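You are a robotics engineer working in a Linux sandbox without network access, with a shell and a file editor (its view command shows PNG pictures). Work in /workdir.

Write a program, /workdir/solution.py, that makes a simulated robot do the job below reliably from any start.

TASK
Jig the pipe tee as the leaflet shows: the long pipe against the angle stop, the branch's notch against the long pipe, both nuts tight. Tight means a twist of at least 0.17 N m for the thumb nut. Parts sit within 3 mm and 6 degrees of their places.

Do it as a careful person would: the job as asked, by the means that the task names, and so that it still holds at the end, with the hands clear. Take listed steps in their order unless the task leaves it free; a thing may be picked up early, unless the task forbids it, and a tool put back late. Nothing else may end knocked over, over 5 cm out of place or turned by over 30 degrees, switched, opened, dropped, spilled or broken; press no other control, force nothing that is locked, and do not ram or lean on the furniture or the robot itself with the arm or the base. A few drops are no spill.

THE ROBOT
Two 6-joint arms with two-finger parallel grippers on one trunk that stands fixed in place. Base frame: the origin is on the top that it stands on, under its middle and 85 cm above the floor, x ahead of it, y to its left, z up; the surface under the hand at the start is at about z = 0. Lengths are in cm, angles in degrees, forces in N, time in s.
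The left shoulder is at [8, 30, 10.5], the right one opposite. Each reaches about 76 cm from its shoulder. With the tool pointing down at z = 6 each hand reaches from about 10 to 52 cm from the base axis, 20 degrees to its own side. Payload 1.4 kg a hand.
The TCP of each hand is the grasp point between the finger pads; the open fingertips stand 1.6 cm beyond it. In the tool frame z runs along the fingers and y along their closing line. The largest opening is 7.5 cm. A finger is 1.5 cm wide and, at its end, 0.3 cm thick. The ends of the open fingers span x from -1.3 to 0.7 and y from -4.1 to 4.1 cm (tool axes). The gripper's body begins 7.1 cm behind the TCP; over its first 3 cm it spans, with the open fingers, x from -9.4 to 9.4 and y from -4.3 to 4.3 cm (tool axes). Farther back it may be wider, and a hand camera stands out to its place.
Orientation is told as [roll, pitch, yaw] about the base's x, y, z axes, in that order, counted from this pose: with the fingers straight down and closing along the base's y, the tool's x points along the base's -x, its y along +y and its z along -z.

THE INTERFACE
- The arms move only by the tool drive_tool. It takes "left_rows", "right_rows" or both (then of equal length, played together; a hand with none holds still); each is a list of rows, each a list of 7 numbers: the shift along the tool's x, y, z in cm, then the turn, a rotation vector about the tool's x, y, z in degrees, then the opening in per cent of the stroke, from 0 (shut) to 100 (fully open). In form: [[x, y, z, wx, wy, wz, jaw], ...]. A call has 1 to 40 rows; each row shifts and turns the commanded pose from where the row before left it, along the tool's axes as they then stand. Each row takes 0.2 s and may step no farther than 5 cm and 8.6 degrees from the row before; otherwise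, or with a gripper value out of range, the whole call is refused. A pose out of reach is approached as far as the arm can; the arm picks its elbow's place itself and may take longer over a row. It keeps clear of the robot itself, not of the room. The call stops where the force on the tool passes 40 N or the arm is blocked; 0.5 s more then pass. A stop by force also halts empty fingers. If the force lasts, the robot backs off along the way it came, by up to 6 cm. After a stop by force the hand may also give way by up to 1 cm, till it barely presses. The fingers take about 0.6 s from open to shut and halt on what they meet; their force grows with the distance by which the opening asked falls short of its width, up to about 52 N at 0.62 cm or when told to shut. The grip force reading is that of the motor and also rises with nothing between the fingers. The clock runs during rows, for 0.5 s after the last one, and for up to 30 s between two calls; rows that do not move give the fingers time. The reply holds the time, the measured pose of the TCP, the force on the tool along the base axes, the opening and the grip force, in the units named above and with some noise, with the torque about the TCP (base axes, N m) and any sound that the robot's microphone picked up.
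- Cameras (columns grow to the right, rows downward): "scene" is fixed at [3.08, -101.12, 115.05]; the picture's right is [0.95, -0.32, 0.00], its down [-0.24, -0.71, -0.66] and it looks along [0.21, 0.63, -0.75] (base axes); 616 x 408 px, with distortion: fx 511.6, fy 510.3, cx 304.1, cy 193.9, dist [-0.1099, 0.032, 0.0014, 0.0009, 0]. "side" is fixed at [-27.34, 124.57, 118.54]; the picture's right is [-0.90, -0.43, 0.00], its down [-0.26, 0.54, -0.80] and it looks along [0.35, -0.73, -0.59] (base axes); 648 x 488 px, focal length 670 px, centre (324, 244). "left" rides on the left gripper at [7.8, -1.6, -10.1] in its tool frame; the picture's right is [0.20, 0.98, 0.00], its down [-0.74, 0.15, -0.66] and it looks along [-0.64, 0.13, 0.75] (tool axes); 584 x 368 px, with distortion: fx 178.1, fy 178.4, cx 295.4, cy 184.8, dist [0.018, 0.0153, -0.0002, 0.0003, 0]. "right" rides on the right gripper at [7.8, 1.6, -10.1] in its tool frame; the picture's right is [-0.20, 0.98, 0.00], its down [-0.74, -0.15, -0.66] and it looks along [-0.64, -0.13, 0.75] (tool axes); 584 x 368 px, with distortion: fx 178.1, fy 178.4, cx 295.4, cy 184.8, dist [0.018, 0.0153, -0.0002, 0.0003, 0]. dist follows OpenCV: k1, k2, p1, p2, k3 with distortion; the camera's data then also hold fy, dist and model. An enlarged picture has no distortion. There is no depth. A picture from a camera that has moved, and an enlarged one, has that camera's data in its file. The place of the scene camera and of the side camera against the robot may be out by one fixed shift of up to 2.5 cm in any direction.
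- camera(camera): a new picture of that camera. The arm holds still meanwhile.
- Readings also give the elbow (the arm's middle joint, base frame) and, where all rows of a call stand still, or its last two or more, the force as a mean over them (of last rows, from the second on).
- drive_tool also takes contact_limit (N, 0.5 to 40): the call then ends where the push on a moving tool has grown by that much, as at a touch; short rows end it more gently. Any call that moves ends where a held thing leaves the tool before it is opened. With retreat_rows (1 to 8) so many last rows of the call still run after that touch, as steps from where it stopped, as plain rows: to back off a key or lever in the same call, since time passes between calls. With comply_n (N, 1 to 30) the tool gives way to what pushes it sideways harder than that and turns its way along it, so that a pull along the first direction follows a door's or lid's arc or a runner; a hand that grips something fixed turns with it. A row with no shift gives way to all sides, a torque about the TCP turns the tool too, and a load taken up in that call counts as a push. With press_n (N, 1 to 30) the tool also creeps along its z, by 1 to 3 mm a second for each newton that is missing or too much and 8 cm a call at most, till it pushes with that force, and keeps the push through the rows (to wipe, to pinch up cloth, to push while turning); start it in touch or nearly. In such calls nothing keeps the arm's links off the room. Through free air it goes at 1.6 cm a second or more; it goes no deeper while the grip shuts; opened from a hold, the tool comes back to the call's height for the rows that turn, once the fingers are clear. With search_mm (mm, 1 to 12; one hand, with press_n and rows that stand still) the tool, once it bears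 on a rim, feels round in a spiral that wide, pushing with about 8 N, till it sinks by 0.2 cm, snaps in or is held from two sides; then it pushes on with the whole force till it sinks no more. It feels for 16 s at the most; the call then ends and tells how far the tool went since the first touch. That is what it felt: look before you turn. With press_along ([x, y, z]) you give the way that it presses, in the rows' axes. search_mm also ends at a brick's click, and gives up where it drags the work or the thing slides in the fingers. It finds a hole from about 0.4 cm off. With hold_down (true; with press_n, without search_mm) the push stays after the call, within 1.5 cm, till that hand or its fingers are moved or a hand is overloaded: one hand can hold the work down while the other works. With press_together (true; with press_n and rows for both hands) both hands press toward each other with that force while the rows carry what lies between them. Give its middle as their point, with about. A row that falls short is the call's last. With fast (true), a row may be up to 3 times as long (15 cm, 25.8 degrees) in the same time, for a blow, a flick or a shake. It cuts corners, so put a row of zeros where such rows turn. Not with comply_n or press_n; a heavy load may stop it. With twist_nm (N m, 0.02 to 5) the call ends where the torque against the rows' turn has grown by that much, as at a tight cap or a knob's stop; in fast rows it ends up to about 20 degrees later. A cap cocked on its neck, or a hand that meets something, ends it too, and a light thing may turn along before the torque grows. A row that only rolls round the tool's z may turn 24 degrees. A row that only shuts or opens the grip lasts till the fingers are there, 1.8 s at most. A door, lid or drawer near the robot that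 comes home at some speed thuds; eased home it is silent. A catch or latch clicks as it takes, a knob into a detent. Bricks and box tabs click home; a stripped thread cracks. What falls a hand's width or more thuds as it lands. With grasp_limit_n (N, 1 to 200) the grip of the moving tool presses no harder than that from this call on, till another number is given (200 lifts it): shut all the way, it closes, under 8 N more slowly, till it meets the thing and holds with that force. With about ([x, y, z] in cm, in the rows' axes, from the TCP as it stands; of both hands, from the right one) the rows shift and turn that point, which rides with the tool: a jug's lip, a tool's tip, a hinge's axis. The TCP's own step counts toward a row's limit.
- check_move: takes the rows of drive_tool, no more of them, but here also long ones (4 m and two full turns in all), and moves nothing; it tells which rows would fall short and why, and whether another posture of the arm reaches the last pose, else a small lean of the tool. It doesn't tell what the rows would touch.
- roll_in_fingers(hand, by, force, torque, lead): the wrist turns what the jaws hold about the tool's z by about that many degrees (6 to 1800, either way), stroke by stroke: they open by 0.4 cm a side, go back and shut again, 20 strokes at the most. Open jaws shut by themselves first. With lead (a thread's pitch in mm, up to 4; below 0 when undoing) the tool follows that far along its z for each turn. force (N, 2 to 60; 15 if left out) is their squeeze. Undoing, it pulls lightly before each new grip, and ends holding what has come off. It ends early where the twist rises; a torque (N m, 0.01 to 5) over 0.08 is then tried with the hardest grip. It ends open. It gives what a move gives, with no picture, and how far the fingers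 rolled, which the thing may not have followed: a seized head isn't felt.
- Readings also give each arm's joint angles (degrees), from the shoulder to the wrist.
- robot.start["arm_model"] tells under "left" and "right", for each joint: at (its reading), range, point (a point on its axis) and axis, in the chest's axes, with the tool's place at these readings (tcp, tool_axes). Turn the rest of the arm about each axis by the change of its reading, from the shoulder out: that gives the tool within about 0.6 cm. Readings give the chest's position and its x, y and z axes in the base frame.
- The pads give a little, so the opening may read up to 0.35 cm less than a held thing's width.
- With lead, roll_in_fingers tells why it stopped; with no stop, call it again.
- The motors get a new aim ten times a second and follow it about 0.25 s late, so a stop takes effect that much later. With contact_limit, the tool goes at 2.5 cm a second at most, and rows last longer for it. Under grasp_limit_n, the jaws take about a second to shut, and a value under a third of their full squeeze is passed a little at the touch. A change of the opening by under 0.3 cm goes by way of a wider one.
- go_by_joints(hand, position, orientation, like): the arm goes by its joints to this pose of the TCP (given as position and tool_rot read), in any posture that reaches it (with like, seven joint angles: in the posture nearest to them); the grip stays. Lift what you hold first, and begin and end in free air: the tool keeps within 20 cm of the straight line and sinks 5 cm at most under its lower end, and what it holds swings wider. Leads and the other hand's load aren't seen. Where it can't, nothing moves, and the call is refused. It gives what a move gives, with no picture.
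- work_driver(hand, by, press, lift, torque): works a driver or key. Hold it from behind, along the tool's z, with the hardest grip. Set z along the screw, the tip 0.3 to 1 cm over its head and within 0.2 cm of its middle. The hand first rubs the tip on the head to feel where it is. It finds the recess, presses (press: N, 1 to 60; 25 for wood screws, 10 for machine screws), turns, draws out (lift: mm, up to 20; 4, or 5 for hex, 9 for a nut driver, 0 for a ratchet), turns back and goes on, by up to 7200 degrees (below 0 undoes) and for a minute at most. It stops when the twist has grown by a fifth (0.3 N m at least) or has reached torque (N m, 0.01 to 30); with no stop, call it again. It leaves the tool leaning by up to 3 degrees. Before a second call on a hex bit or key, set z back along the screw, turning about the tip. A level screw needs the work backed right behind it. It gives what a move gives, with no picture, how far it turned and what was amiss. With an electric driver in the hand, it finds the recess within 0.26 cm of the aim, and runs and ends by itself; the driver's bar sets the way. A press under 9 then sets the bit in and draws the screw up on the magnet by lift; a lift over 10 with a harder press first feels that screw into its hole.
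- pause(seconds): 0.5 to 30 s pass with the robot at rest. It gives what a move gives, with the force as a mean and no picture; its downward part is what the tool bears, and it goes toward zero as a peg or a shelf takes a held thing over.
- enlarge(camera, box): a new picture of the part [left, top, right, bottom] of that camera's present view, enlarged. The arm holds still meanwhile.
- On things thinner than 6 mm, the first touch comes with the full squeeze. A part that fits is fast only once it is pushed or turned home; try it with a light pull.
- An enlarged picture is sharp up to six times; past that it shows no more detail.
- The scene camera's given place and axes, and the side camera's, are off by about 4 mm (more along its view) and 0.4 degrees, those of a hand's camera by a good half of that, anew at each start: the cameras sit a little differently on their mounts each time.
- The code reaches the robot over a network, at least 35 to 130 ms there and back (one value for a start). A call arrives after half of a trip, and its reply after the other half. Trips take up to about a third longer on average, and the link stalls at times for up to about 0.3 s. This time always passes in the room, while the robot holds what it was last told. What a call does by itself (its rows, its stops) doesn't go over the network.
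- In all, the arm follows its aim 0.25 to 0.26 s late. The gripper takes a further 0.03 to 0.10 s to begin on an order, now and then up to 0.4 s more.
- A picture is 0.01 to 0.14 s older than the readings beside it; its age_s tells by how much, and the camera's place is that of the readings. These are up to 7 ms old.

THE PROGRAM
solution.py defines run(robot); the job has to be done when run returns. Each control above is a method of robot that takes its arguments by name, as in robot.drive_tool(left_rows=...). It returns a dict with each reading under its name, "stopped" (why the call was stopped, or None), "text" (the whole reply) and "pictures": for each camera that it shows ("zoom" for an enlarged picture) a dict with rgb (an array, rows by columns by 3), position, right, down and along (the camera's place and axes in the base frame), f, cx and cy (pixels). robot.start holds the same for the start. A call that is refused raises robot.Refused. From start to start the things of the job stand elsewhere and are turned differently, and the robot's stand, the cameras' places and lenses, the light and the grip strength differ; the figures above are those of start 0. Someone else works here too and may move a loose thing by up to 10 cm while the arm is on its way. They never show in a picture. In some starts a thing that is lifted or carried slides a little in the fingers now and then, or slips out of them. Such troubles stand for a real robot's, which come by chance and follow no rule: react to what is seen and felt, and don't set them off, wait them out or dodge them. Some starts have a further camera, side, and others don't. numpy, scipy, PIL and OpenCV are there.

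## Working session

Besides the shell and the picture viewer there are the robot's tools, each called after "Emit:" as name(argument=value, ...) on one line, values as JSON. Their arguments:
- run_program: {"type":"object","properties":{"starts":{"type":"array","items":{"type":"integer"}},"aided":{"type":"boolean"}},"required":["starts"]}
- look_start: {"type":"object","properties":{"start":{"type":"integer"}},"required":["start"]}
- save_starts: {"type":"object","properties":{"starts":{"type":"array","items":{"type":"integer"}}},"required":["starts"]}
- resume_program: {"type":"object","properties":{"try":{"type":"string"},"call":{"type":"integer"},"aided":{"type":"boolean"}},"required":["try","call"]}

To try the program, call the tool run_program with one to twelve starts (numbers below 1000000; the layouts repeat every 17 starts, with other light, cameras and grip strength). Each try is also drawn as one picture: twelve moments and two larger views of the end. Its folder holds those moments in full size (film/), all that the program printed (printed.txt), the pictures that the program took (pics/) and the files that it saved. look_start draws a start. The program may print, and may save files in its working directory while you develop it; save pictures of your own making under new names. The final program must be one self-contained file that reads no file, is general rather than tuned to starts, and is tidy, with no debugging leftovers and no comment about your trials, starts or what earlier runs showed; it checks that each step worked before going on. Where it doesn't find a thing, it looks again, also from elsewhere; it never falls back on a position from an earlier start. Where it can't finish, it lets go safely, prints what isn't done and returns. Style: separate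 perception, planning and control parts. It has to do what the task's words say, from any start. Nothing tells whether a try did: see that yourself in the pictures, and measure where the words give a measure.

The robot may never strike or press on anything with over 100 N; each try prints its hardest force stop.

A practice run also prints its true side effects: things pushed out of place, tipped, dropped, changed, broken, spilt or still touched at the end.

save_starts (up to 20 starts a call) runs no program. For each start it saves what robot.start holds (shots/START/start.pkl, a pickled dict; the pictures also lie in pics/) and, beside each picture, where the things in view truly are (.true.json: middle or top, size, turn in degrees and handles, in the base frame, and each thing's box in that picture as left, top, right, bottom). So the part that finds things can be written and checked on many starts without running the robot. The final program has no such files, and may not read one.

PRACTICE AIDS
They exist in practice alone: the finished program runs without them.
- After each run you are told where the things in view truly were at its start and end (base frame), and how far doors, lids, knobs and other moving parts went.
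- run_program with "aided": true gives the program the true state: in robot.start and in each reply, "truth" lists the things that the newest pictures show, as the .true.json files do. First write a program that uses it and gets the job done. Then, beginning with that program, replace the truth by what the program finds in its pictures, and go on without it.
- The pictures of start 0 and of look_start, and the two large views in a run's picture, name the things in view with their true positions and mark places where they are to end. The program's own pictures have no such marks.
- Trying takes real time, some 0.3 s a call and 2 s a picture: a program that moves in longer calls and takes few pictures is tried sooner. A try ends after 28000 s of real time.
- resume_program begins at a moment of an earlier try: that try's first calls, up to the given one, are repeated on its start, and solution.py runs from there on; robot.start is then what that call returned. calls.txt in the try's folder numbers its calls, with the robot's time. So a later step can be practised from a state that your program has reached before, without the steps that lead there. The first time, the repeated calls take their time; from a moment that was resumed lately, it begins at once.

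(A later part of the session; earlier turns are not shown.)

Emit:
run_program(starts=[102,103,104,105,107,108,110,112,114,115,118])

```text
start 102: the program ran to its end; ended at 1174 s after 554 calls; force stops 0; side effects: none; picture: runs/030_start102/film.png
truly, at the start (base frame, cm): vee block middle [41.0, 26.0, 3.0], turned -90.0 degrees; vee block middle [41.5, 33.7, 2.1], turned -176.0 degrees; vee block middle [29.0, 26.0, 3.0], turned -90.0 degrees; angle stop middle [22.6, 26.0, 4.4], turned -90.0 degrees; locking pin middle [38.7, 9.2, 2.8], turned -23.0 degrees; locking pin middle [19.1, 8.2, 2.8], turned -180.0 degrees; long pipe middle [33.4, -38.0, 3.3], turned -98.0 degrees; notched branch pipe middle [37.9, -48.2, 3.3], turned -98.0 degrees; bridge clamp middle [19.9, -47.8, 2.6], turned -66.0 degrees; thumb nut middle [26.1, 18.5, 2.9], turned -171.0 degrees; thumb nut middle [21.3, 18.8, 2.9], turned -147.0 degrees; tooling board middle [32.5, 21.5, 1.1], turned -90.0 degrees; pipe board middle [32.7, -43.0, 1.2], turned -98.0 degrees; hollow metal block middle [59.2, -20.9, 5.6], turned -90.0 degrees; fixture plate middle [32.5, -9.0, 5.3], turned -90.0 degrees; steel base plate middle [59.4, -20.8, 0.4], turned -90.0 degrees
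truly, at the end (base frame, cm): vee block middle [37.5, -21.5, 3.9], turned 0.0 degrees; vee block middle [30.0, -9.0, 3.9], turned 90.0 degrees; vee block middle [37.5, -1.5, 3.9], turned 0.0 degrees; angle stop middle [37.5, 3.2, 5.3], turned 0.0 degrees; locking pin middle [40.0, 3.5, 4.4], turned -8.0 degrees; long pipe middle [37.5, -11.2, 6.6], turned 0.0 degrees; notched branch pipe middle [30.6, -9.0, 6.6], turned -90.0 degrees; bridge clamp middle [37.5, -16.4, 8.2], turned 0.0 degrees; thumb nut middle [35.0, -16.5, 10.1], turned 160.0 degrees; thumb nut middle [40.0, -16.5, 10.0], turned -67.0 degrees; emergency stop knob middle [9.0, 53.4, 8.2], slid to 0.0 (shut 0.0, open 0.7); axis far button middle [3.5, 61.2, 6.0], slid to -0.0 (shut 0.0, open 0.4); axis home button middle [3.5, 66.2, 6.0], slid to -0.0 (shut 0.0, open 0.4); pipe board middle [32.7, -43.0, 1.2], turned -98.0 degrees; steel test strip middle [28.0, -64.0, 0.3], turned -87.0 degrees; tooling board middle [32.5, 21.5, 1.1], turned -90.0 degrees
truly, parts that move: axis carriage slides from 0 (shut) to 1300 (open) mm: 0 at the start, 0 to 0 on the way, 0 at the end; emergency stop knob slides from 0 (shut) to 7 (open) mm: 0 at the start, 0 to 0 on the way, 0 at the end; axis far button slides from 0 (shut) to 4 (open) mm: -0 at the start, -0 to -0 on the way, -0 at the end; axis home button slides from 0 (shut) to 4 (open) mm: -0 at the start, -0 to -0 on the way, -0 at the end
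real 2118 cpu 140 MB 442

start 103: the program ran to its end; ended at 1277 s after 630 calls; force stops 0; side effects: none; picture: runs/030_start103/film.png
truly, at the start (base frame, cm): vee block middle [39.6, 47.2, 3.0], turned -79.0 degrees; vee block middle [33.7, 46.0, 3.0], turned -79.0 degrees; vee block middle [27.8, 44.9, 3.0], turned -79.0 degrees; angle stop middle [21.8, 45.2, 4.4], turned 104.0 degrees; locking pin middle [19.3, 24.2, 2.8], turned -166.0 degrees; locking pin middle [36.4, 24.0, 2.8], turned 154.0 degrees; long pipe middle [28.2, -19.9, 3.3], turned -78.0 degrees; notched branch pipe middle [36.0, -28.0, 3.3], turned -78.0 degrees; bridge clamp middle [31.4, -36.1, 1.0], turned 8.0 degrees; thumb nut middle [31.6, 36.9, 2.9], turned -150.0 degrees; thumb nut middle [23.9, 33.4, 2.9], turned -79.0 degrees; emergency stop knob middle [9.0, 68.4, 8.2], slid to 0.0 (shut 0.0, open 0.7); pipe board middle [29.3, -24.9, 1.2], turned -78.0 degrees; tooling board middle [32.1, 41.1, 1.1], turned -79.0 degrees; gas nozzle middle [51.3, -47.8, 2.7], turned -30.0 degrees; steel test strip middle [28.0, -49.0, 0.3], turned -87.0 degrees
truly, at the end (base frame, cm): vee block middle [30.0, 6.0, 3.9], turned 90.0 degrees; vee block middle [37.5, -6.5, 3.9], turned 180.0 degrees; vee block middle [37.5, 13.5, 3.9], turned 180.0 degrees; angle stop middle [37.5, 18.2, 5.3], turned 0.0 degrees; locking pin middle [35.0, 18.5, 4.4], turned -101.0 degrees; locking pin middle [40.0, 18.5, 4.4], turned 11.0 degrees; long pipe middle [37.5, 3.8, 6.5], turned 0.0 degrees; notched branch pipe middle [30.7, 6.0, 6.6], turned -90.0 degrees; bridge clamp middle [37.6, -1.4, 8.2], turned 0.0 degrees; thumb nut middle [40.0, -1.5, 10.0], turned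 -133.0 degrees; thumb nut middle [35.0, -1.5, 10.1], turned -150.0 degrees; emergency stop knob middle [9.0, 68.4, 8.2], slid to 0.0 (shut 0.0, open 0.7); steel test strip middle [28.0, -49.0, 0.3], turned -87.0 degrees; tooling board middle [32.1, 41.1, 1.1], turned -79.0 degrees; steel test strip middle [27.5, -65.0, 0.3], turned -95.0 degrees; axis far button middle [3.5, 76.2, 6.0], slid to -0.0 (shut 0.0, open 0.4)
truly, parts that move: emergency stop knob slides from 0 (shut) to 7 (open) mm: 0 at the start, 0 to 0 on the way, 0 at the end; axis home button slides from 0 (shut) to 4 (open) mm: -0 at the start, -0 to -0 on the way, -0 at the end; axis far button slides from 0 (shut) to 4 (open) mm: -0 at the start, -0 to -0 on the way, -0 at the end; axis carriage slides from 0 (shut) to 1300 (open) mm: 0 at the start, 0 to 0 on the way, 0 at the end
While setting the second locking pin: the locking pin has slipped out of the fingers.
real 2300 cpu 135 MB 373

start 104: the program ran to its end; ended at 1336 s after 661 calls; force stops 1, the hardest at 40 N; side effects: none; picture: runs/030_start104/film.png
truly, at the start (base frame, cm): vee block middle [39.6, 34.2, 3.0], turned -90.0 degrees; vee block middle [33.6, 34.2, 3.0], turned -90.0 degrees; vee block middle [27.6, 34.3, 3.0], turned -90.0 degrees; angle stop middle [21.2, 34.3, 4.4], turned -90.0 degrees; locking pin middle [35.3, 40.7, 2.8], turned 10.0 degrees; locking pin middle [24.0, 42.8, 2.8], turned 177.0 degrees; long pipe middle [27.2, -25.0, 3.3], turned -80.0 degrees; notched branch pipe middle [34.6, -33.4, 3.3], turned -80.0 degrees; bridge clamp middle [32.3, -41.5, 1.8], turned -39.0 degrees; thumb nut middle [36.9, 25.7, 2.9], turned 166.0 degrees; thumb nut middle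 [20.2, 21.1, 2.9], turned -73.0 degrees; pipe board middle [28.1, -30.0, 1.2], turned -80.0 degrees; emergency stop knob middle [9.0, 63.4, 8.2], slid to 0.0 (shut 0.0, open 0.7); tooling board middle [31.1, 29.7, 1.1], turned -90.0 degrees; axis far button middle [3.5, 71.2, 6.0], slid to -0.0 (shut 0.0, open 0.4); gas nozzle middle [51.3, -52.8, 2.7], turned -30.0 degrees
truly, at the end (base frame, cm): vee block middle [30.0, 1.0, 3.9], turned 90.0 degrees; vee block middle [37.5, 8.5, 3.9], turned 180.0 degrees; vee block middle [37.5, -11.5, 3.9], turned 180.0 degrees; angle stop middle [37.5, 13.2, 5.3], turned 0.0 degrees; locking pin middle [40.0, 13.5, 4.4], turned 129.0 degrees; locking pin middle [35.0, 13.5, 4.4], turned 117.0 degrees; long pipe middle [37.5, -1.2, 6.5], turned 0.0 degrees; notched branch pipe middle [30.7, 1.0, 6.6], turned -90.0 degrees; bridge clamp middle [37.5, -6.4, 8.2], turned 0.0 degrees; thumb nut middle [40.0, -6.5, 10.0], turned -155.0 degrees; thumb nut middle [35.0, -6.5, 10.1], turned -111.0 degrees; emergency stop knob middle [9.0, 63.4, 8.2], slid to 0.0 (shut 0.0, open 0.7); steel test strip middle [28.0, -54.0, 0.3], turned -87.0 degrees; axis far button middle [3.5, 71.2, 6.0], slid to -0.0 (shut 0.0, open 0.4); tooling board middle [31.1, 29.7, 1.1], turned -90.0 degrees; pipe board middle [28.1, -30.1, 1.2], turned -80.0 degrees
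truly, parts that move: emergency stop knob slides from 0 (shut) to 7 (open) mm: 0 at the start, 0 to 0 on the way, 0 at the end; axis far button slides from 0 (shut) to 4 (open) mm: -0 at the start, -0 to -0 on the way, -0 at the end; axis home button slides from 0 (shut) to 4 (open) mm: -0 at the start, -0 to -0 on the way, -0 at the end; axis carriage slides from 0 (shut) to 1300 (open) mm: 0 at the start, 0 to 0 on the way, 0 at the end
While setting the second locking pin: the locking pin met something on its way down.
real 2463 cpu 155 MB 395

start 105: the program ran to its end; ended at 1403 s after 682 calls; force stops 0; side effects: none; picture: runs/030_start105/film.png
truly, at the start (base frame, cm): vee block middle [38.3, 22.7, 3.0], turned -107.0 degrees; vee block middle [32.5, 24.5, 3.0], turned -107.0 degrees; vee block middle [26.8, 26.2, 3.0], turned -107.0 degrees; angle stop middle [20.6, 28.0, 4.4], turned -107.0 degrees; locking pin middle [35.2, 12.7, 3.2], turned -107.0 degrees; locking pin middle [29.5, 14.4, 3.2], turned -107.0 degrees; long pipe middle [32.0, -37.3, 3.3], turned -97.0 degrees; notched branch pipe middle [36.7, -47.4, 3.3], turned -97.0 degrees; bridge clamp middle [19.3, -47.7, 2.6], turned -77.0 degrees; thumb nut middle [23.9, 13.9, 2.9], turned 66.0 degrees; thumb nut middle [17.5, 21.4, 2.9], turned 20.0 degrees; tooling board middle [28.8, 20.9, 1.1], turned -107.0 degrees; pipe board middle [31.4, -42.3, 1.2], turned -97.0 degrees; hollow metal block middle [59.2, -20.9, 5.6], turned -90.0 degrees; fixture plate middle [32.5, -9.0, 5.3], turned -90.0 degrees; steel base plate middle [59.4, -20.8, 0.4], turned -90.0 degrees
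truly, at the end (base frame, cm): vee block middle [37.5, -1.5, 3.9], turned -180.0 degrees; vee block middle [37.5, -21.5, 3.9], turned -180.0 degrees; vee block middle [30.0, -9.0, 3.9], turned 90.0 degrees; angle stop middle [37.5, 3.2, 5.3], turned 0.0 degrees; locking pin middle [40.0, 3.5, 4.4], turned -106.0 degrees; locking pin middle [35.0, 3.5, 4.4], turned -59.0 degrees; long pipe middle [37.5, -11.2, 6.5], turned 0.0 degrees; notched branch pipe middle [30.6, -9.0, 6.6], turned -90.0 degrees; bridge clamp middle [37.5, -16.4, 8.2], turned 0.0 degrees; thumb nut middle [35.0, -16.5, 10.1], turned 149.0 degrees; thumb nut middle [40.0, -16.5, 10.0], turned 60.0 degrees; emergency stop knob middle [9.0, 53.4, 8.2], slid to 0.0 (shut 0.0, open 0.7); axis far button middle [3.5, 61.2, 6.0], slid to -0.0 (shut 0.0, open 0.4); axis home button middle [3.5, 66.2, 6.0], slid to -0.0 (shut 0.0, open 0.4); pipe board middle [31.4, -42.3, 1.2], turned -97.0 degrees; steel test strip middle [28.0, -64.0, 0.3], turned -87.0 degrees
truly, parts that move: axis carriage slides from 0 (shut) to 1300 (open) mm: 0 at the start, 0 to 0 on the way, 0 at the end; emergency stop knob slides from 0 (shut) to 7 (open) mm: 0 at the start, 0 to 0 on the way, 0 at the end; axis far button slides from 0 (shut) to 4 (open) mm: -0 at the start, -0 to -0 on the way, -0 at the end; axis home button slides from 0 (shut) to 4 (open) mm: -0 at the start, -0 to -0 on the way, -0 at the end
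While setting the vee block behind the studs: the vee block does not go home.
real 2470 cpu 183 MB 468

start 107: the program ran to its end; ended at 962 s after 557 calls; force stops 0; side effects: none; picture: runs/030_start107/film.png
truly, at the start (base frame, cm): vee block middle [38.3, 55.7, 3.0], turned -86.0 degrees; vee block middle [32.4, 63.8, 2.1], turned 4.0 degrees; vee block middle [26.3, 54.9, 3.0], turned -86.0 degrees; angle stop middle [19.9, 54.4, 4.4], turned -86.0 degrees; locking pin middle [21.8, 61.1, 2.8], turned -178.0 degrees; locking pin middle [19.3, 34.2, 2.8], turned 65.0 degrees; long pipe middle [33.8, -3.1, 3.3], turned -93.0 degrees; notched branch pipe middle [39.3, -12.9, 3.3], turned -93.0 degrees; bridge clamp middle [19.9, -9.1, 1.8], turned -144.0 degrees; thumb nut middle [26.1, 47.2, 2.9], turned 73.0 degrees; thumb nut middle [19.9, 44.5, 2.9], turned -169.0 degrees; gas nozzle middle [51.3, -32.8, 2.7], turned -30.0 degrees; steel test strip middle [28.0, -34.0, 0.3], turned -87.0 degrees; emergency stop knob middle [9.0, 83.4, 8.2], slid to 0.0 (shut 0.0, open 0.7); pipe board middle [33.6, -8.2, 1.2], turned -93.0 degrees; steel test strip middle [27.5, -50.0, 0.3], turned -95.0 degrees
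truly, at the end (base frame, cm): vee block middle [38.3, 55.7, 3.0], turned -86.0 degrees; vee block middle [32.4, 63.8, 2.1], turned 4.0 degrees; vee block middle [26.3, 54.9, 3.0], turned -86.0 degrees; angle stop middle [37.5, 33.4, 5.3], turned -5.0 degrees; locking pin middle [24.3, 27.1, 4.1], turned 28.0 degrees; locking pin middle [40.0, 33.5, 4.4], turned 54.0 degrees; long pipe middle [33.8, -3.1, 3.3], turned -93.0 degrees; notched branch pipe middle [39.3, -12.9, 3.3], turned -93.0 degrees; bridge clamp middle [19.9, -9.1, 1.8], turned -144.0 degrees; thumb nut middle [26.1, 47.2, 2.9], turned 73.0 degrees; thumb nut middle [19.9, 44.5, 2.9], turned -169.0 degrees; fixture plate middle [32.5, 21.0, 5.3], turned -90.0 degrees; tooling board middle [30.1, 50.6, 1.1], turned -86.0 degrees; steel test strip middle [27.5, -50.0, 0.3], turned -95.0 degrees; steel test strip middle [28.0, -34.0, 0.3], turned -87.0 degrees; knurled fixture pin middle [55.0, 25.0, 0.9], turned -90.0 degrees
truly, parts that move: emergency stop knob slides from 0 (shut) to 7 (open) mm: 0 at the start, 0 to 0 on the way, 0 at the end; axis far button slides from 0 (shut) to 4 (open) mm: -0 at the start, -0 to -0 on the way, -0 at the end; torch trigger slides from 0 (shut) to 3 (open) mm: -0 at the start, -0 to -0 on the way, -0 at the end
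While setting the second locking pin: the locking pin does not go home.
While setting the second locking pin: the locking pin does not go home.
While setting the second locking pin: the locking pin does not go home.
While setting the second locking pin: the locking pin has slipped out of the fingers.
While setting the second locking pin: the fingers met something on their way around the locking pin.
While setting the second locking pin: the locking pin had to be pushed to a better place.
While setting the second locking pin: the fingers met something on their way around the locking pin.
While setting the second locking pin: the fingers met something on their way around the locking pin.
While setting the second locking pin: the fingers met something on their way around the locking pin.
While setting the second locking pin: the fingers met something on their way around the locking pin.
                                                                              ^^^^^^^^^^^^^^^^^^^^^^^^^^^^^^^^^^^^^^^
RuntimeError: too many troubles

real 1426 cpu 141 MB 580

start 108: the program ran to its end; ended at 1636 s after 820 calls; force stops 0; side effects: none; picture: runs/030_start108/film.png
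truly, at the start (base frame, cm): vee block middle [41.0, 31.0, 3.0], turned -90.0 degrees; vee block middle [35.0, 31.0, 3.0], turned -90.0 degrees; vee block middle [27.5, 42.3, 1.4], turned 176.0 degrees; angle stop middle [22.6, 31.0, 4.4], turned -90.0 degrees; locking pin middle [41.0, 20.5, 3.2], turned -90.0 degrees; locking pin middle [36.8, 38.2, 2.8], turned 179.0 degrees; long pipe middle [26.2, -30.3, 3.3], turned -94.0 degrees; notched branch pipe middle [31.5, -40.1, 3.3], turned -94.0 degrees; bridge clamp middle [19.4, -45.2, 1.8], turned -124.0 degrees; thumb nut middle [32.6, 24.0, 2.9], turned 69.0 degrees; thumb nut middle [29.8, 19.0, 2.9], turned 23.0 degrees; tooling board middle [32.5, 26.5, 1.1], turned -90.0 degrees; pipe board middle [25.9, -35.3, 1.2], turned -94.0 degrees; hollow metal block middle [59.2, -15.9, 5.6], turned -90.0 degrees; steel base plate middle [59.4, -15.8, 0.4], turned -90.0 degrees; fixture plate middle [32.5, -4.0, 5.3], turned -90.0 degrees
truly, at the end (base frame, cm): vee block middle [37.5, -16.5, 3.9], turned 0.0 degrees; vee block middle [37.5, 3.5, 3.9], turned 0.0 degrees; vee block middle [30.0, -4.0, 3.9], turned -90.0 degrees; angle stop middle [37.5, 8.2, 5.3], turned 0.0 degrees; locking pin middle [40.0, 8.5, 4.4], turned -98.0 degrees; locking pin middle [35.0, 8.5, 4.4], turned -57.0 degrees; long pipe middle [37.5, -6.2, 6.5], turned 0.0 degrees; notched branch pipe middle [30.6, -4.0, 6.6], turned -90.0 degrees; bridge clamp middle [37.6, -11.4, 8.2], turned 0.0 degrees; thumb nut middle [40.0, -11.5, 10.0], turned -160.0 degrees; thumb nut middle [35.0, -11.5, 10.1], turned 167.0 degrees; emergency stop knob middle [9.0, 58.4, 8.2], slid to 0.0 (shut 0.0, open 0.7); axis far button middle [3.5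, 66.2, 6.0], slid to -0.0 (shut 0.0, open 0.4); axis home button middle [3.5, 71.2, 6.0], slid to -0.0 (shut 0.0, open 0.4); pipe board middle [25.9, -35.3, 1.2], turned -94.0 degrees; steel test strip middle [28.0, -59.0, 0.3], turned -87.0 degrees
truly, parts that move: emergency stop knob slides from 0 (shut) to 7 (open) mm: 0 at the start, 0 to 0 on the way, 0 at the end; axis far button slides from 0 (shut) to 4 (open) mm: -0 at the start, -0 to -0 on the way, -0 at the end; axis home button slides from 0 (shut) to 4 (open) mm: -0 at the start, -0 to -0 on the way, -0 at the end; axis carriage slides from 0 (shut) to 1300 (open) mm: 0 at the start, 0 to 0 on the way, 0 at the end
While setting the long pipe: the long pipe seems to be out of reach.
real 2830 cpu 209 MB 455

start 110: the program ran to its end; ended at 1312 s after 643 calls; force stops 0; side effects: none; picture: runs/030_start110/film.png
truly, at the start (base frame, cm): vee block middle [37.7, 36.4, 1.4], turned 172.0 degrees; vee block middle [35.0, 26.0, 3.0], turned -90.0 degrees; vee block middle [27.2, 33.6, 2.1], turned -177.0 degrees; angle stop middle [22.6, 26.0, 4.4], turned -90.0 degrees; locking pin middle [34.3, 10.2, 2.8], turned 8.0 degrees; locking pin middle [19.3, 9.3, 2.8], turned -154.0 degrees; long pipe middle [34.0, -33.7, 3.3], turned -88.0 degrees; notched branch pipe middle [40.2, -43.0, 3.3], turned -88.0 degrees; bridge clamp middle [20.7, -42.8, 1.8], turned 36.0 degrees; thumb nut middle [31.0, 18.1, 2.9], turned -158.0 degrees; thumb nut middle [23.1, 17.4, 2.9], turned -139.0 degrees; pipe board middle [34.2, -38.8, 1.2], turned -88.0 degrees; tooling board middle [32.5, 21.5, 1.1], turned -90.0 degrees; hollow metal block middle [59.2, -20.9, 5.6], turned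 -90.0 degrees; fixture plate middle [32.5, -9.0, 5.3], turned -90.0 degrees; steel base plate middle [59.4, -20.8, 0.4], turned -90.0 degrees
truly, at the end (base frame, cm): vee block middle [30.0, -9.0, 3.9], turned 90.0 degrees; vee block middle [37.5, -1.5, 3.9], turned 180.0 degrees; vee block middle [37.5, -21.5, 3.9], turned 0.0 degrees; angle stop middle [37.6, 3.2, 5.3], turned 0.0 degrees; locking pin middle [40.0, 3.5, 4.4], turned -126.0 degrees; locking pin middle [35.0, 3.5, 4.4], turned 56.0 degrees; long pipe middle [37.5, -11.2, 6.5], turned 0.0 degrees; notched branch pipe middle [30.7, -9.0, 6.6], turned -90.0 degrees; bridge clamp middle [37.5, -16.4, 8.2], turned 180.0 degrees; thumb nut middle [35.0, -16.5, 10.1], turned -86.0 degrees; thumb nut middle [40.0, -16.5, 10.0], turned -179.0 degrees; emergency stop knob middle [9.0, 53.4, 8.2], slid to 0.0 (shut 0.0, open 0.7); axis far button middle [3.5, 61.2, 6.0], slid to -0.0 (shut 0.0, open 0.4); axis home button middle [3.5, 66.2, 6.0], slid to -0.0 (shut 0.0, open 0.4); steel test strip middle [28.0, -64.0, 0.3], turned -87.0 degrees; pipe board middle [34.2, -38.8, 1.2], turned -88.0 degrees
truly, parts that move: axis carriage slides from 0 (shut) to 1300 (open) mm: 0 at the start, 0 to 0 on the way, 0 at the end; emergency stop knob slides from 0 (shut) to 7 (open) mm: 0 at the start, 0 to 0 on the way, 0 at the end; axis far button slides from 0 (shut) to 4 (open) mm: -0 at the start, -0 to -0 on the way, -0 at the end; axis home button slides from 0 (shut) to 4 (open) mm: -0 at the start, -0 to -0 on the way, -0 at the end
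real 2364 cpu 175 MB 459

start 112: the program ran to its end; ended at 1142 s after 577 calls; force stops 0; side effects: none; picture: runs/030_start112/film.png
truly, at the start (base frame, cm): vee block middle [38.9, 73.0, 3.0], turned -72.0 degrees; vee block middle [33.2, 71.2, 3.0], turned -72.0 degrees; vee block middle [27.5, 69.3, 3.0], turned -72.0 degrees; angle stop middle [21.4, 67.4, 4.4], turned -72.0 degrees; locking pin middle [30.6, 54.0, 2.8], turned 118.0 degrees; locking pin middle [38.7, 48.8, 2.8], turned -178.0 degrees; long pipe middle [23.9, 5.8, 3.3], turned -79.0 degrees; notched branch pipe middle [31.5, -2.4, 3.3], turned -79.0 degrees; bridge clamp middle [18.6, -10.0, 1.8], turned 101.0 degrees; thumb nut middle [34.4, 64.2, 2.9], turned -43.0 degrees; thumb nut middle [25.0, 57.5, 2.9], turned -72.0 degrees; gas nozzle middle [51.3, -22.8, 2.7], turned -30.0 degrees; steel test strip middle [28.0, -24.0, 0.3], turned -87.0 degrees; steel test strip middle [27.5, -40.0, 0.3], turned -95.0 degrees; welding torch middle [54.9, -43.3, 2.7], turned -30.0 degrees; torch trigger middle [43.9, -53.5, 5.3], slid to -0.0 (shut 0.0, open 0.3)
truly, at the end (base frame, cm): vee block middle [30.0, 31.0, 3.9], turned 90.0 degrees; vee block middle [37.5, 18.5, 3.9], turned 180.0 degrees; vee block middle [37.5, 38.5, 3.9], turned 180.0 degrees; angle stop middle [37.5, 43.2, 5.3], turned 0.0 degrees; locking pin middle [35.0, 43.5, 4.4], turned -101.0 degrees; locking pin middle [40.0, 43.5, 4.4], turned 146.0 degrees; long pipe middle [37.5, 28.8, 6.5], turned 0.0 degrees; notched branch pipe middle [30.6, 31.0, 6.6], turned -90.0 degrees; bridge clamp middle [37.5, 23.6, 8.2], turned 180.0 degrees; thumb nut middle [40.0, 23.5, 10.0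], turned 17.0 degrees; thumb nut middle [35.0, 23.5, 10.1], turned -124.0 degrees; steel test strip middle [27.5, -40.0, 0.3], turned -95.0 degrees; steel test strip middle [28.0, -24.0, 0.3], turned -87.0 degrees; fixture plate middle [32.5, 31.0, 5.3], turned -90.0 degrees; tooling board middle [32.2, 66.1, 1.1], turned -72.0 degrees; torch trigger middle [43.9, -53.5, 5.3], slid to -0.0 (shut 0.0, open 0.3)
truly, parts that move: torch trigger slides from 0 (shut) to 3 (open) mm: -0 at the start, -0 to -0 on the way, -0 at the end; emergency stop knob slides from 0 (shut) to 7 (open) mm: 0 at the start, 0 to 0 on the way, 0 at the end; axis far button slides from 0 (shut) to 4 (open) mm: -0 at the start, -0 to -0 on the way, -0 at the end; axis carriage slides from 0 (shut) to 1300 (open) mm: 0 at the start, 0 to 0 on the way, 0 at the end
While setting the branch: the branch does not sit right.
real 2215 cpu 117 MB 365

start 114: the program ran to its end; ended at 1372 s after 654 calls; force stops 0; side effects: none; picture: runs/030_start114/film.png
truly, at the start (base frame, cm): vee block middle [36.0, 26.5, 3.0], turned -94.0 degrees; vee block middle [30.0, 26.9, 3.0], turned -94.0 degrees; vee block middle [20.9, 10.1, 2.1], turned 158.0 degrees; angle stop middle [18.6, 25.9, 4.4], turned 77.0 degrees; locking pin middle [36.3, 9.5, 2.8], turned -87.0 degrees; locking pin middle [25.8, 11.3, 2.8], turned 76.0 degrees; long pipe middle [30.3, -34.7, 3.3], turned -106.0 degrees; notched branch pipe middle [33.4, -45.4, 3.3], turned -106.0 degrees; bridge clamp middle [32.8, -26.5, 1.1], turned -17.0 degrees; thumb nut middle [25.3, 17.5, 2.9], turned 13.0 degrees; thumb nut middle [18.0, 18.7, 2.9], turned 89.0 degrees; tooling board middle [27.2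, 22.6, 1.1], turned -94.0 degrees; pipe board middle [28.9, -39.6, 1.2], turned -106.0 degrees; hollow metal block middle [59.2, -20.9, 5.6], turned -90.0 degrees; fixture plate middle [32.5, -9.0, 5.3], turned -90.0 degrees; steel base plate middle [59.4, -20.8, 0.4], turned -90.0 degrees
truly, at the end (base frame, cm): vee block middle [37.5, -21.5, 3.9], turned 0.0 degrees; vee block middle [30.0, -9.0, 3.9], turned -90.0 degrees; vee block middle [37.5, -1.5, 3.9], turned 180.0 degrees; angle stop middle [37.5, 3.2, 5.3], turned 0.0 degrees; locking pin middle [40.0, 3.5, 4.4], turned 139.0 degrees; locking pin middle [35.0, 3.5, 4.4], turned 135.0 degrees; long pipe middle [37.5, -11.2, 6.5], turned 0.0 degrees; notched branch pipe middle [30.7, -9.0, 6.6], turned -90.0 degrees; bridge clamp middle [37.6, -16.4, 8.2], turned 180.0 degrees; thumb nut middle [35.0, -16.5, 10.1], turned 93.0 degrees; thumb nut middle [40.0, -16.5, 10.0], turned -117.0 degrees; emergency stop knob middle [9.0, 53.4, 8.2], slid to 0.0 (shut 0.0, open 0.7); axis far button middle [3.5, 61.2, 6.0], slid to -0.0 (shut 0.0, open 0.4); axis home button middle [3.5, 66.2, 6.0], slid to -0.0 (shut 0.0, open 0.4); pipe board middle [28.9, -39.6, 1.2], turned -106.0 degrees; steel test strip middle [28.0, -64.0, 0.3], turned -87.0 degrees
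truly, parts that move: axis carriage slides from 0 (shut) to 1300 (open) mm: 0 at the start, 0 to 0 on the way, 0 at the end; emergency stop knob slides from 0 (shut) to 7 (open) mm: 0 at the start, 0 to 0 on the way, 0 at the end; axis far button slides from 0 (shut) to 4 (open) mm: -0 at the start, -0 to -0 on the way, -0 at the end; axis home button slides from 0 (shut) to 4 (open) mm: -0 at the start, -0 to -0 on the way, -0 at the end
While setting the second thumb nut: the thumb nut has slipped out of the fingers.
real 2420 cpu 202 MB 437

start 115: the program ran to its end; ended at 1295 s after 651 calls; force stops 0; side effects: none; picture: runs/030_start115/film.png
truly, at the start (base frame, cm): vee block middle [34.2, 43.6, 2.1], turned 4.0 degrees; vee block middle [35.0, 36.0, 3.0], turned -90.0 degrees; vee block middle [29.0, 36.0, 3.0], turned -90.0 degrees; angle stop middle [22.6, 36.0, 4.4], turned -90.0 degrees; locking pin middle [32.7, 20.5, 2.8], turned 154.0 degrees; locking pin middle [28.3, 18.5, 2.8], turned -94.0 degrees; long pipe middle [33.0, -24.0, 3.3], turned -89.0 degrees; notched branch pipe middle [39.2, -33.3, 3.3], turned -89.0 degrees; bridge clamp middle [23.8, -41.6, 1.0], turned -160.0 degrees; thumb nut middle [33.2, 28.9, 2.9], turned -127.0 degrees; thumb nut middle [28.0, 26.9, 2.9], turned 115.0 degrees; pipe board middle [33.2, -29.0, 1.2], turned -89.0 degrees; tooling board middle [32.5, 31.5, 1.1], turned -90.0 degrees; gas nozzle middle [51.3, -52.8, 2.7], turned -30.0 degrees; hollow metal block middle [59.2, -10.9, 5.6], turned -90.0 degrees; steel test strip middle [28.0, -54.0, 0.3], turned -87.0 degrees
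truly, at the end (base frame, cm): vee block middle [30.0, 1.0, 3.9], turned -90.0 degrees; vee block middle [37.5, -11.5, 3.9], turned 180.0 degrees; vee block middle [37.5, 8.5, 3.9], turned 180.0 degrees; angle stop middle [37.5, 13.2, 5.3], turned 0.0 degrees; locking pin middle [35.0, 13.5, 4.4], turned -170.0 degrees; locking pin middle [40.0, 13.5, 4.4], turned 117.0 degrees; long pipe middle [37.5, -1.2, 6.5], turned 0.0 degrees; notched branch pipe middle [30.7, 1.0, 6.6], turned -90.0 degrees; bridge clamp middle [37.6, -6.4, 8.2], turned 180.0 degrees; thumb nut middle [40.0, -6.5, 10.0], turned -130.0 degrees; thumb nut middle [35.0, -6.5, 10.1], turned 71.0 degrees; emergency stop knob middle [9.0, 63.4, 8.2], slid to 0.0 (shut 0.0, open 0.7); axis far button middle [3.5, 71.2, 6.0], slid to -0.0 (shut 0.0, open 0.4); steel test strip middle [28.0, -54.0, 0.3], turned -87.0 degrees; axis home button middle [3.5, 76.2, 6.0], slid to -0.0 (shut 0.0, open 0.4); tooling board middle [32.5, 31.5, 1.1], turned -90.0 degrees
truly, parts that move: emergency stop knob slides from 0 (shut) to 7 (open) mm: 0 at the start, 0 to 0 on the way, 0 at the end; axis far button slides from 0 (shut) to 4 (open) mm: -0 at the start, -0 to -0 on the way, -0 at the end; axis home button slides from 0 (shut) to 4 (open) mm: -0 at the start, -0 to -0 on the way, -0 at the end
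real 2409 cpu 140 MB 388

start 118: the program ran to its end; ended at 1118 s after 550 calls; force stops 0; side effects: none; picture: runs/030_start118/film.png
truly, at the start (base frame, cm): vee block middle [31.1, 83.9, 2.1], turned 168.0 degrees; vee block middle [35.0, 76.0, 3.0], turned -90.0 degrees; vee block middle [29.0, 76.0, 3.0], turned -90.0 degrees; angle stop middle [22.6, 76.0, 4.4], turned -90.0 degrees; locking pin middle [25.4, 60.1, 2.8], turned 84.0 degrees; locking pin middle [35.0, 65.5, 3.2], turned -90.0 degrees; long pipe middle [23.3, 16.3, 3.3], turned -76.0 degrees; notched branch pipe middle [31.2, 8.4, 3.3], turned -76.0 degrees; bridge clamp middle [11.6, 2.6, 1.0], turned 98.0 degrees; thumb nut middle [29.0, 65.5, 2.9], turned -90.0 degrees; thumb nut middle [23.0, 65.5, 2.9], turned -90.0 degrees; welding torch middle [54.9, -33.3, 2.7], turned -30.0 degrees; torch trigger middle [43.9, -43.5, 5.3], slid to -0.0 (shut 0.0, open 0.3); fixture plate middle [32.5, 41.0, 5.3], turned -90.0 degrees; steel test strip middle [27.5, -30.0, 0.3], turned -95.0 degrees; hollow metal block middle [59.2, 29.1, 5.6], turned -90.0 degrees
truly, at the end (base frame, cm): vee block middle [30.0, 41.0, 3.9], turned 90.0 degrees; vee block middle [37.5, 48.5, 3.9], turned 180.0 degrees; vee block middle [37.5, 28.5, 3.9], turned 180.0 degrees; angle stop middle [37.5, 53.2, 5.3], turned 0.0 degrees; locking pin middle [40.0, 53.5, 4.4], turned -156.0 degrees; locking pin middle [35.0, 53.5, 4.4], turned -33.0 degrees; long pipe middle [37.5, 38.8, 6.6], turned 0.0 degrees; notched branch pipe middle [30.7, 41.0, 6.6], turned -90.0 degrees; bridge clamp middle [37.5, 33.6, 8.2], turned 180.0 degrees; thumb nut middle [35.0, 33.5, 10.1],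 turned -88.0 degrees; thumb nut middle [40.0, 33.5, 10.0], turned -81.0 degrees; fixture plate middle [32.5, 41.0, 5.3], turned -90.0 degrees; steel test strip middle [27.5, -30.0, 0.3], turned -95.0 degrees; torch trigger middle [43.9, -43.5, 5.3], slid to -0.0 (shut 0.0, open 0.3); tooling board middle [32.5, 71.5, 1.1], turned -90.0 degrees; steel test strip middle [28.0, -14.0, 0.3], turned -87.0 degrees
truly, parts that move: torch trigger slides from 0 (shut) to 3 (open) mm: -0 at the start, -0 to -0 on the way, -0 at the end; emergency stop knob slides from 0 (shut) to 7 (open) mm: 0 at the start, 0 to 0 on the way, 0 at the end; axis far button slides from 0 (shut) to 4 (open) mm: -0 at the start, -0 to -0 on the way, -0 at the end
While setting the bridge clamp: the bridge clamp seems to be out of reach.
While setting the bridge clamp: the bridge clamp had to be pushed to a better place.
real 2072 cpu 150 MB 381
```

```bash
cd /workdir; cat dev/lg dev/lt; awk '/step setting the angle stop/{f=1} f' runs/030_start107/log.txt | grep -v -E 'plate (left|right)|alight|STATE|guess|leaning' | cut -c1-190 | head -150
```

```text
#!/bin/bash
# lg RUN [pattern to drop]
f=/workdir/runs/$1/log.txt
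if grep -q "STATE stock" $f; then grep -A100000 "STATE stock" $f; else cat $f; fi | grep -v "${2:-alight\|guess}" | sed 's/np.float64//g; s/  */ /g; s/\[ /[/g; s/ [0-9]*r\]/]/' | cut -c1-${W:-170}
#!/bin/bash
# lt RUN from to [drop]: log between two sim times
awk -v a=$2 -v b=$3 '{ if (match($0,/^\[[0-9]+ [0-9]+s/)) { split($0,x," "); t=x[2]+0 } if (t>=a && t<=b) print }' /workdir/runs/$1/log.txt | grep -v "${4:-alight\|plate \|STATE\|step \|done }" | sed 's/np.float64//g; s/array//g; s/  */ /g; s/\[ /[/g; s/ [0-9]*r\]/]/; s/(\[/[/g; s/\])/]/g' | cut -c1-${W:-150}
[64 130s 261r] step setting the angle stop
[64 130s 262r] route angle stop 3.0 [('l', 0.0, 0), ('l', 0.0, 0), ('l', 0.0, 0), ('l', 0.0, 0)]
[67 161s 287r] 0.78 angle stop sup 0.81 n 318 [20.6  56.4   2.35] d [-0.04  0.05  0.05] [ 0.32  0.55 -0.33]
[69 163s 290r] 0.78 angle stop sup 0.80 n 304 [20.71 56.31  2.3 ] d [ 0.08 -0.07 -0.06] [ 0.25  0.56 -0.3 ]
[69 163s 290r] joint angle stop sup 0.55 n 606 [20.66 56.37  2.26] d [-0.07  0.07 -0.04] [0.63 0.47 0.09]
[72 169s 295r] feel 0.02 [0.  1.5 0.8] False
[73 169s 297r] joint angle stop sup 0.54 n 911 [20.71 56.33  2.32] d [ 0.03 -0.02  0.05] [0.21 1.05 0.1 ]
[73 169s 297r] at grasp [ 0.12 -0.06  0.05 -0.51  0.58  0.34]
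[74 170s 299r] width 0.77 0.8
[76 173s 303r] 0.76 angle stop sup 0.79 n 217 [20.8  56.63  4.95] d [0.02 0.01 0.02] [-0.07 -0.17 -0.18]
[78 179s 315r] 0.69 angle stop sup 0.74 n 216 [24.24 23.41  5.75] d [ 0.    0.03 -0.01] [ 0.11 -0.04  0.23]
[78 179s 315r] hover [ 0.18  0.42 -1.95  0.61  0.29  0.02]
[80 181s 319r] 0.70 angle stop sup 0.75 n 218 [24.35 23.68  3.89] d [ 0.02  0.01 -0.01] [-0.01 -0.09  0.02]
[80 181s 319r] hover [ 0.06  0.16 -0.09  0.39 -0.07 -0.05]
[82 183s 323r] 0.67 angle stop sup 0.72 n 218 [24.35 23.88  3.69] d [ 0.01 -0.01 -0.01] [-0.01 -0.08  0.03]
[82 183s 323r] hover [ 0.06 -0.05  0.11  0.15 -0.06  0.14]
[83 185s 326r] feel 0.47 [ 0.7 -1.5  3.2] True
[84 186s 328r] feel 0.46 [-1.  -0.4  2.1] True
[88 190s 334r] 0.70 angle stop sup 0.74 n 303 [24.44 23.89  3.2 ] d [-0.    0.09  0.09] [0.07 0.45 0.06]
[88 190s 334r] put [-0.03 -0.06 -0.2  -0.06 -0.45  0.1 ]
[88 190s 334r] step setting the angle stop
[88 190s 334r] route angle stop 0.0 [('l', 0.0, 0), ('l', 0.0, 0)]
[91 198s 342r] 0.69 angle stop sup 0.72 n 321 [24.4  23.77  3.15] d [-0.06 -0.12 -0.04] [ 0.23  0.35 -0.21]
[94 202s 348r] 0.68 angle stop sup 0.72 n 297 [24.43 23.73  3.1 ] d [ 0.02 -0.03 -0.04] [ 0.25  0.36 -0.21]
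[94 202s 348r] joint angle stop sup 0.73 n 513 [24.39 23.78  3.07] d [-0.06  0.06 -0.03] [0.31 0.53 0.15]
[95 204s 351r] feel 0.04 [-0.1  0.5  0.6] False
[96 204s 352r] joint angle stop sup 0.69 n 747 [24.38 23.79  3.  ] d [-0.03  0.02 -0.06] [ 0.55  0.76 -0.08]
[96 204s 352r] at grasp [-0.   -0.01 -0.12  0.22  0.17 -0.05]
[97 206s 354r] width 0.77 0.8
[99 208s 358r] 0.73 angle stop sup 0.76 n 202 [24.48 23.99  5.87] d [ 0.   -0.07  0.02] [-0.11  0.15 -0.04]
[101 212s 366r] 0.80 angle stop sup 0.83 n 202 [37.68 34.64  5.23] d [ 0.04 -0.05  0.01] [-0.12  0.02 -0.05]
[101 212s 366r] hover [-0.32  0.37 -1.53  0.71  0.74  0.06]
[105 217s 376r] 0.79 angle stop sup 0.83 n 198 [37.33 35.04  3.73] d [-0.    0.    0.01] [0.   0.03 0.04]
[105 217s 376r] hover [ 0.03 -0.03 -0.03  0.06 -0.26  0.01]
[106 219s 378r] feel 0.30 [ 1.7 -0.1 -1.3] True
[107 220s 380r] feel 0.28 [-2.1  0.   0.4] True
[107 220s 380r] lowered -0.07308576913389864
[111 224s 385r] 0.76 angle stop sup 0.79 n 245 [37.29 35.06  2.98] d [-0.07  0.05 -0.02] [ 0.18  0.24 -0.26]
[111 224s 385r] put [ 0.07 -0.05  0.02 -0.18 -0.24  0.26]
[111 224s 385r] step setting the first locking pin
[111 224s 386r] route locking pin 0.4 [('l', 0.0, 0), ('l', 0.4, 0)]
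[114 230s 392r] 0.72 locking pin sup 0.74 n 230 [19.3  36.2   0.02] d [0.16 0.03 0.01] [ 0.07 -0.06 -0.  ]
[116 232s 395r] 0.77 locking pin sup 0.78 n 234 [19.34 36.23 -0.01] d [ 0.04  0.04 -0.03] [0.15 0.13 0.  ]
[116 232s 395r] joint locking pin sup 0.71 n 464 [19.32 36.21  0.04] d [-0.02 -0.02  0.05] [0.21 0.   0.  ]
[117 234s 397r] feel 0.06 [ 0.3 -0.5  0.5] False
[118 234s 398r] joint locking pin sup 0.68 n 702 [19.34 36.19  0.11] d [ 0.02 -0.    0.07] [ 0.46  0.02 -0.  ]
[118 234s 398r] at grasp [-0.08 -0.18  0.01  0.07  0.5  -0.18]
[119 236s 400r] width 1.78 1.92
[121 238s 404r] 0.74 locking pin sup 0.75 n 164 [19.53 36.13  2.91] d [ 0.01  0.01 -0.04] [0.18 0.21 0.  ]
[123 241s 410r] 0.84 locking pin sup 0.85 n 162 [39.7  35.04  6.45] d [-0.01  0.02 -0.01] [ 0.1   0.13 -0.  ]
[123 241s 410r] hover [ 0.16 -0.1  -1.55  0.22 -0.79  0.17]
[127 247s 417r] 0.81 locking pin sup 0.82 n 131 [39.82 34.89  4.84] d [-0.01  0.01 -0.01] [-0.04  0.03 -0.  ]
[127 247s 417r] hover [ 0.04  0.05  0.06  0.1   0.24 -0.08]
[128 249s 420r] feel 0.24 [1.9 0.2 5.6] False
[128 249s 420r] lowered -0.10826640203446147
[132 253s 424r] 0.81 locking pin sup 0.82 n 70 [39.82 34.96  1.61] d [-0.04  0.02  0.01] [ 0.01 -0.07  0.  ]
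[132 253s 424r] put [ 0.04 -0.02 -0.01 -0.01  0.07 -0.  ]
[132 253s 424r] step setting the second locking pin
[132 253s 425r] route locking pin 0.2 [('l', 0.1, 0), ('l', 0.1, 0)]
[135 260s 431r] 0.82 locking pin sup 0.82 n 200 [22.29 62.93  0.19] d [ 0.   -0.08 -0.1 ] [0.03 0.08 0.  ]
[138 263s 435r] 0.77 locking pin sup 0.77 n 202 [22.4  62.91  0.13] d [ 0.11 -0.02 -0.06] [-0.13  0.05 -0.  ]
[138 263s 436r] joint locking pin sup 0.69 n 402 [22.38 62.91  0.17] d [-0.02 -0.    0.03] [-0.07 -0.25 -0.  ]
[141 269s 440r] feel -0.12 [ 0.  -0.1  0.2] False
[142 269s 441r] joint locking pin sup 0.64 n 613 [22.44 62.92 -0.08] d [ 0.07  0.   -0.24] [ 0.1   0.19 -0.  ]
[142 269s 441r] at grasp [ 0.   -0.11 -0.12  0.15  0.7  -0.34]
[143 271s 443r] width 1.78 1.92
[145 273s 447r] 0.78 locking pin sup 0.78 n 112 [22.51 62.97  2.81] d [-0.03  0.03  0.  ] [0.16 0.14 0.  ]
[147 280s 455r] 0.72 locking pin sup 0.72 n 115 [34.56 35.07  6.59] d [0.01 0.01 0.  ] [-0.04 -0.03 -0.  ]
[147 280s 455r] hover [ 0.31  0.01 -1.69  0.01  0.57  0.22]
[152 287s 464r] 0.69 locking pin sup 0.70 n 113 [34.89 35.05  4.88] d [-0.01 -0.   -0.  ] [ 0.01  0.02 -0.  ]
[152 287s 464r] hover [-0.02  0.03  0.02 -0.01 -0.23  0.29]
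[153 288s 466r] feel 2.72 [-1.1 -0.2 -1.5] True
[154 290s 469r] feel 2.69 [-1.1 -0.8 -1.3] True
[154 290s 469r] lowered 2.3448122861492102
[154 290s 469r] gauge [-0.05  0.08 -0.26]
[158 295s 476r] feel 3.03 [-0.9 -0.5 -0.2] True
[159 297s 480r] feel 3.01 [-1.3  0.  -0.4] True
[159 297s 480r] lowered 2.659590949164449
[162 301s 485r] feel 3.04 [-1.4 -1.3 -1. ] True
[163 302s 486r] feel 3.02 [-1.2 -0.2 -1. ] True
[163 302s 487r] lowered 2.6771735684946636
[168 309s 495r] feel 3.00 [-1.5 -0.5 -0.7] True
[169 310s 497r] feel 2.97 [-1.1 -1.1 -1.8] True
[169 310s 497r] lowered 2.6216196987570903
[175 320s 507r] feel 2.88 [-1.4  0.  -1. ] True
[176 321s 510r] feel 2.13 [-1.7  0.1 -2. ] True
[177 322s 512r] feel 2.09 [-0.9 -0.5 -1.7] True
[177 322s 512r] lowered 1.7480167022081685
[181 329s 519r] feel 3.02 [-0.9 -1.  -1. ] True
[182 330s 521r] feel 3.02 [-0.4 -0.6  0.1] True
[182 330s 521r] lowered 2.6775222564499694
[185 334s 525r] feel 3.04 [-1.2 -0.8 -0.8] True
[186 335s 526r] feel 3.04 [-0.5  0.3 -1.4] True
[186 335s 526r] lowered 2.694818391518747
[190 341s 533r] feel 2.84 [-0.4 -0.6 -0.9] True
[191 343s 536r] feel 2.64 [-0.2 -1.  -0.9] True
[192 344s 538r] feel 2.63 [-1.4 -0.1 -0.3] True
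[192 344s 538r] lowered 2.288013282430109
[198 354s 549r] feel 2.55 [-0.7 -0.9 -0.1] True
[199 355s 550r] feel 2.46 [-1.1  0.4 -1.3] True
[199 355s 550r] lowered 2.121418263784437
[203 361s 558r] feel 2.94 [ 0.2 -0.5 -0.5] True
[204 362s 560r] feel 2.97 [-1.7  0.  -1.5] True
[204 362s 560r] lowered 2.621369901055216
[208 368s 568r] feel 3.11 [-0.9 -1.2 -1.7] True
[209 369s 571r] feel 3.10 [-0.7 -0.9 -0.9] True
[209 369s 571r] lowered 2.7567603303126633
[214 377s 584r] feel 2.64 [-0.8  0.2 -0.7] True
[215 378s 587r] feel 2.65 [-0.3 -0.3 -0.1] True
[215 378s 587r] lowered 2.308173519995205
[215 378s 587r] trouble the locking pin does not go home
[217 382s 592r] step setting the second locking pin
[217 382s 595r] route locking pin 3.3 [('l', 0.0, 0), ('l', 0.1, 0), ('l', 0.0, 0), ('l', 0.1, 0)]
[219 387s 605r] 0.58 free locking pin sup 0.73 n 94 [36.35 19.88  5.67] d [ 0.04  1.26 -0.11] [13.47 -0.79 -0.05]
[219 387s 605r] hover [  0.19  -1.28  -1.87 -13.67   0.64   0.02]
[224 395s 617r] 0.82 locking pin sup 0.82 n 101 [36.53 18.61  3.74] d [-0.   -0.   -0.01] [ 0.06 -0.03  0.  ]
[224 395s 617r] hover [ 0.01 -0.01  0.06 -0.13  0.14 -0.11]
[225 397s 620r] feel 0.44 [-1.1 -0.6 -0.6] True
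[226 398s 622r] feel 0.38 [-2.3  1.2  3.6] False
[230 402s 628r] 0.65 locking pin sup 0.65 n 129 [36.58 18.46  3.16] d [ 0.03 -0.01  0.12] [ 0.15 -0.05  0.  ]
[230 402s 628r] put [-0.04  0.14 -0.16 -0.15  0.05 -0.02]
[230 402s 628r] step setting the second locking pin
[230 402s 628r] route locking pin 0.2 [('l', 0.0, 0), ('l', 0.1, 0)]
[233 406s 633r] 0.73 locking pin sup 0.74 n 210 [36.58 18.39  3.08] d [ 0.   -0.07 -0.07] [ 0.08  0.04 -0.  ]
[236 410s 638r] 0.71 locking pin sup 0.72 n 191 [36.58 18.45  2.88] d [-0.01  0.06 -0.2 ] [0.62 0.04 0.  ]
[236 410s 638r] joint locking pin sup 0.73 n 376 [36.54 18.53  2.71] d [-0.04  0.12 -0.17] [ 0.58  0.27 -0.  ]
[238 414s 641r] feel 0.03 [0.7 0.6 0.6] False
[239 414s 643r] joint locking pin sup 0.65 n 573 [36.57 18.51  2.74] d [0.02 0.   0.04] [ 0.39  0.09 -0.  ]
[239 414s 643r] at grasp [-0.01 -0.09  0.01 -0.37 -0.07 -0.15]
[240 416s 644r] width 1.78 1.92
[242 418s 649r] 0.68 locking pin sup 0.71 n 134 [36.54 18.53  5.72] d [-0.02  0.    0.07] [-0.39 -0.15 -0.  ]
[244 421s 655r] 0.76 locking pin sup 0.76 n 137 [34.83 35.26  6.65] d [ 0.02 -0.05 -0.02] [-0.08  0.06 -0.  ]
[244 421s 655r] hover [ 0.03 -0.18 -1.75  0.3   0.54  0.21]
[247 425s 661r] 0.71 locking pin sup 0.71 n 135 [34.81 35.    4.97] d [ 0.01 -0.   -0.  ] [-0.   -0.03  0.  ]
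[247 425s 661r] hover [ 0.06  0.08 -0.07 -0.1  -0.39 -0.21]
[248 427s 664r] feel 2.81 [-0.9 -0.6 -1. ] True
[249 428s 666r] feel 2.79 [-2.  -0.9 -1.8] True
[249 428s 666r] lowered 2.4401866837587844
[249 428s 666r] gauge [-0.04  0.08 -0.16]
[255 438s 679r] feel 1.74 [-0.1 -0.6 -0.5] True
[256 439s 682r] feel 1.66 [-1.4 -0.5 -1.3] True
[256 439s 682r] lowered 1.3163280268289668
[261 447s 695r] feel 2.91 [-0.7  0.2 -1. ] True
[262 449s 697r] feel 2.90 [-1.8  0.5 -1. ] True
[262 449s 697r] lowered 2.558427447484953
[265 453s 704r] feel 1.67 [-0.9 -0.4 -1.4] True
[266 455s 707r] feel 1.67 [-1.7 -1.3 -0.5] True
[266 455s 707r] lowered 1.3191376385345321
[269 460s 715r] feel 2.90 [-1.1 -0.8 -1.3] True
[270 461s 717r] feel 2.90 [-1.2 -0.6 -0.9] True
```

```bash
cd /workdir; cat dev/show.py; python dev/show.py 030_start107 111 127 132 147 152 247
```

```text
"""show.py RUN call call ... : pictures with the fits drawn"""
from lib import *
def show(d,calls,sc=1.0,cols=3,raw=False):
    d=d if '/' in d else '/workdir/runs/'+d
    o=pickle.load(open(d+'/out.pkl','rb'));ims=[];K={k.name:k for k in KINDS}
    for c in calls:
        ns=[n for n in o['notes'] if n[1]['call']==c]
        if not ns: p=pic_of(d,c,o['calls']);im=cv2.resize(p['rgb'][...,::-1],None,fx=sc,fy=sc)
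        else:
            v=view_of(d,ns[-1][1],o['calls']);items=[]
            if not raw:
              for n in ns:
                T=v.pose@inverse(n[1]['pose'])
                items.append((PLATE,T@n[2],(255,0,255)) if n[0]=='plate' else (K[n[4]].shape,T@n[2]))
            im=draw(v,items,sc)
        cv2.putText(im,str(c),(5,20),0,.7,(0,255,255),2);ims.append(cv2.resize(im,(int(584*sc),int(368*sc))))
    mont(ims,cols)
if __name__=='__main__':
    a=[x for x in sys.argv[2:] if x[0]!='-'];show(sys.argv[1],list(map(int,a)),1.0 if len(a)>4 else 1.4,3 if len(a)>4 else 2,'-r' in sys.argv)
```

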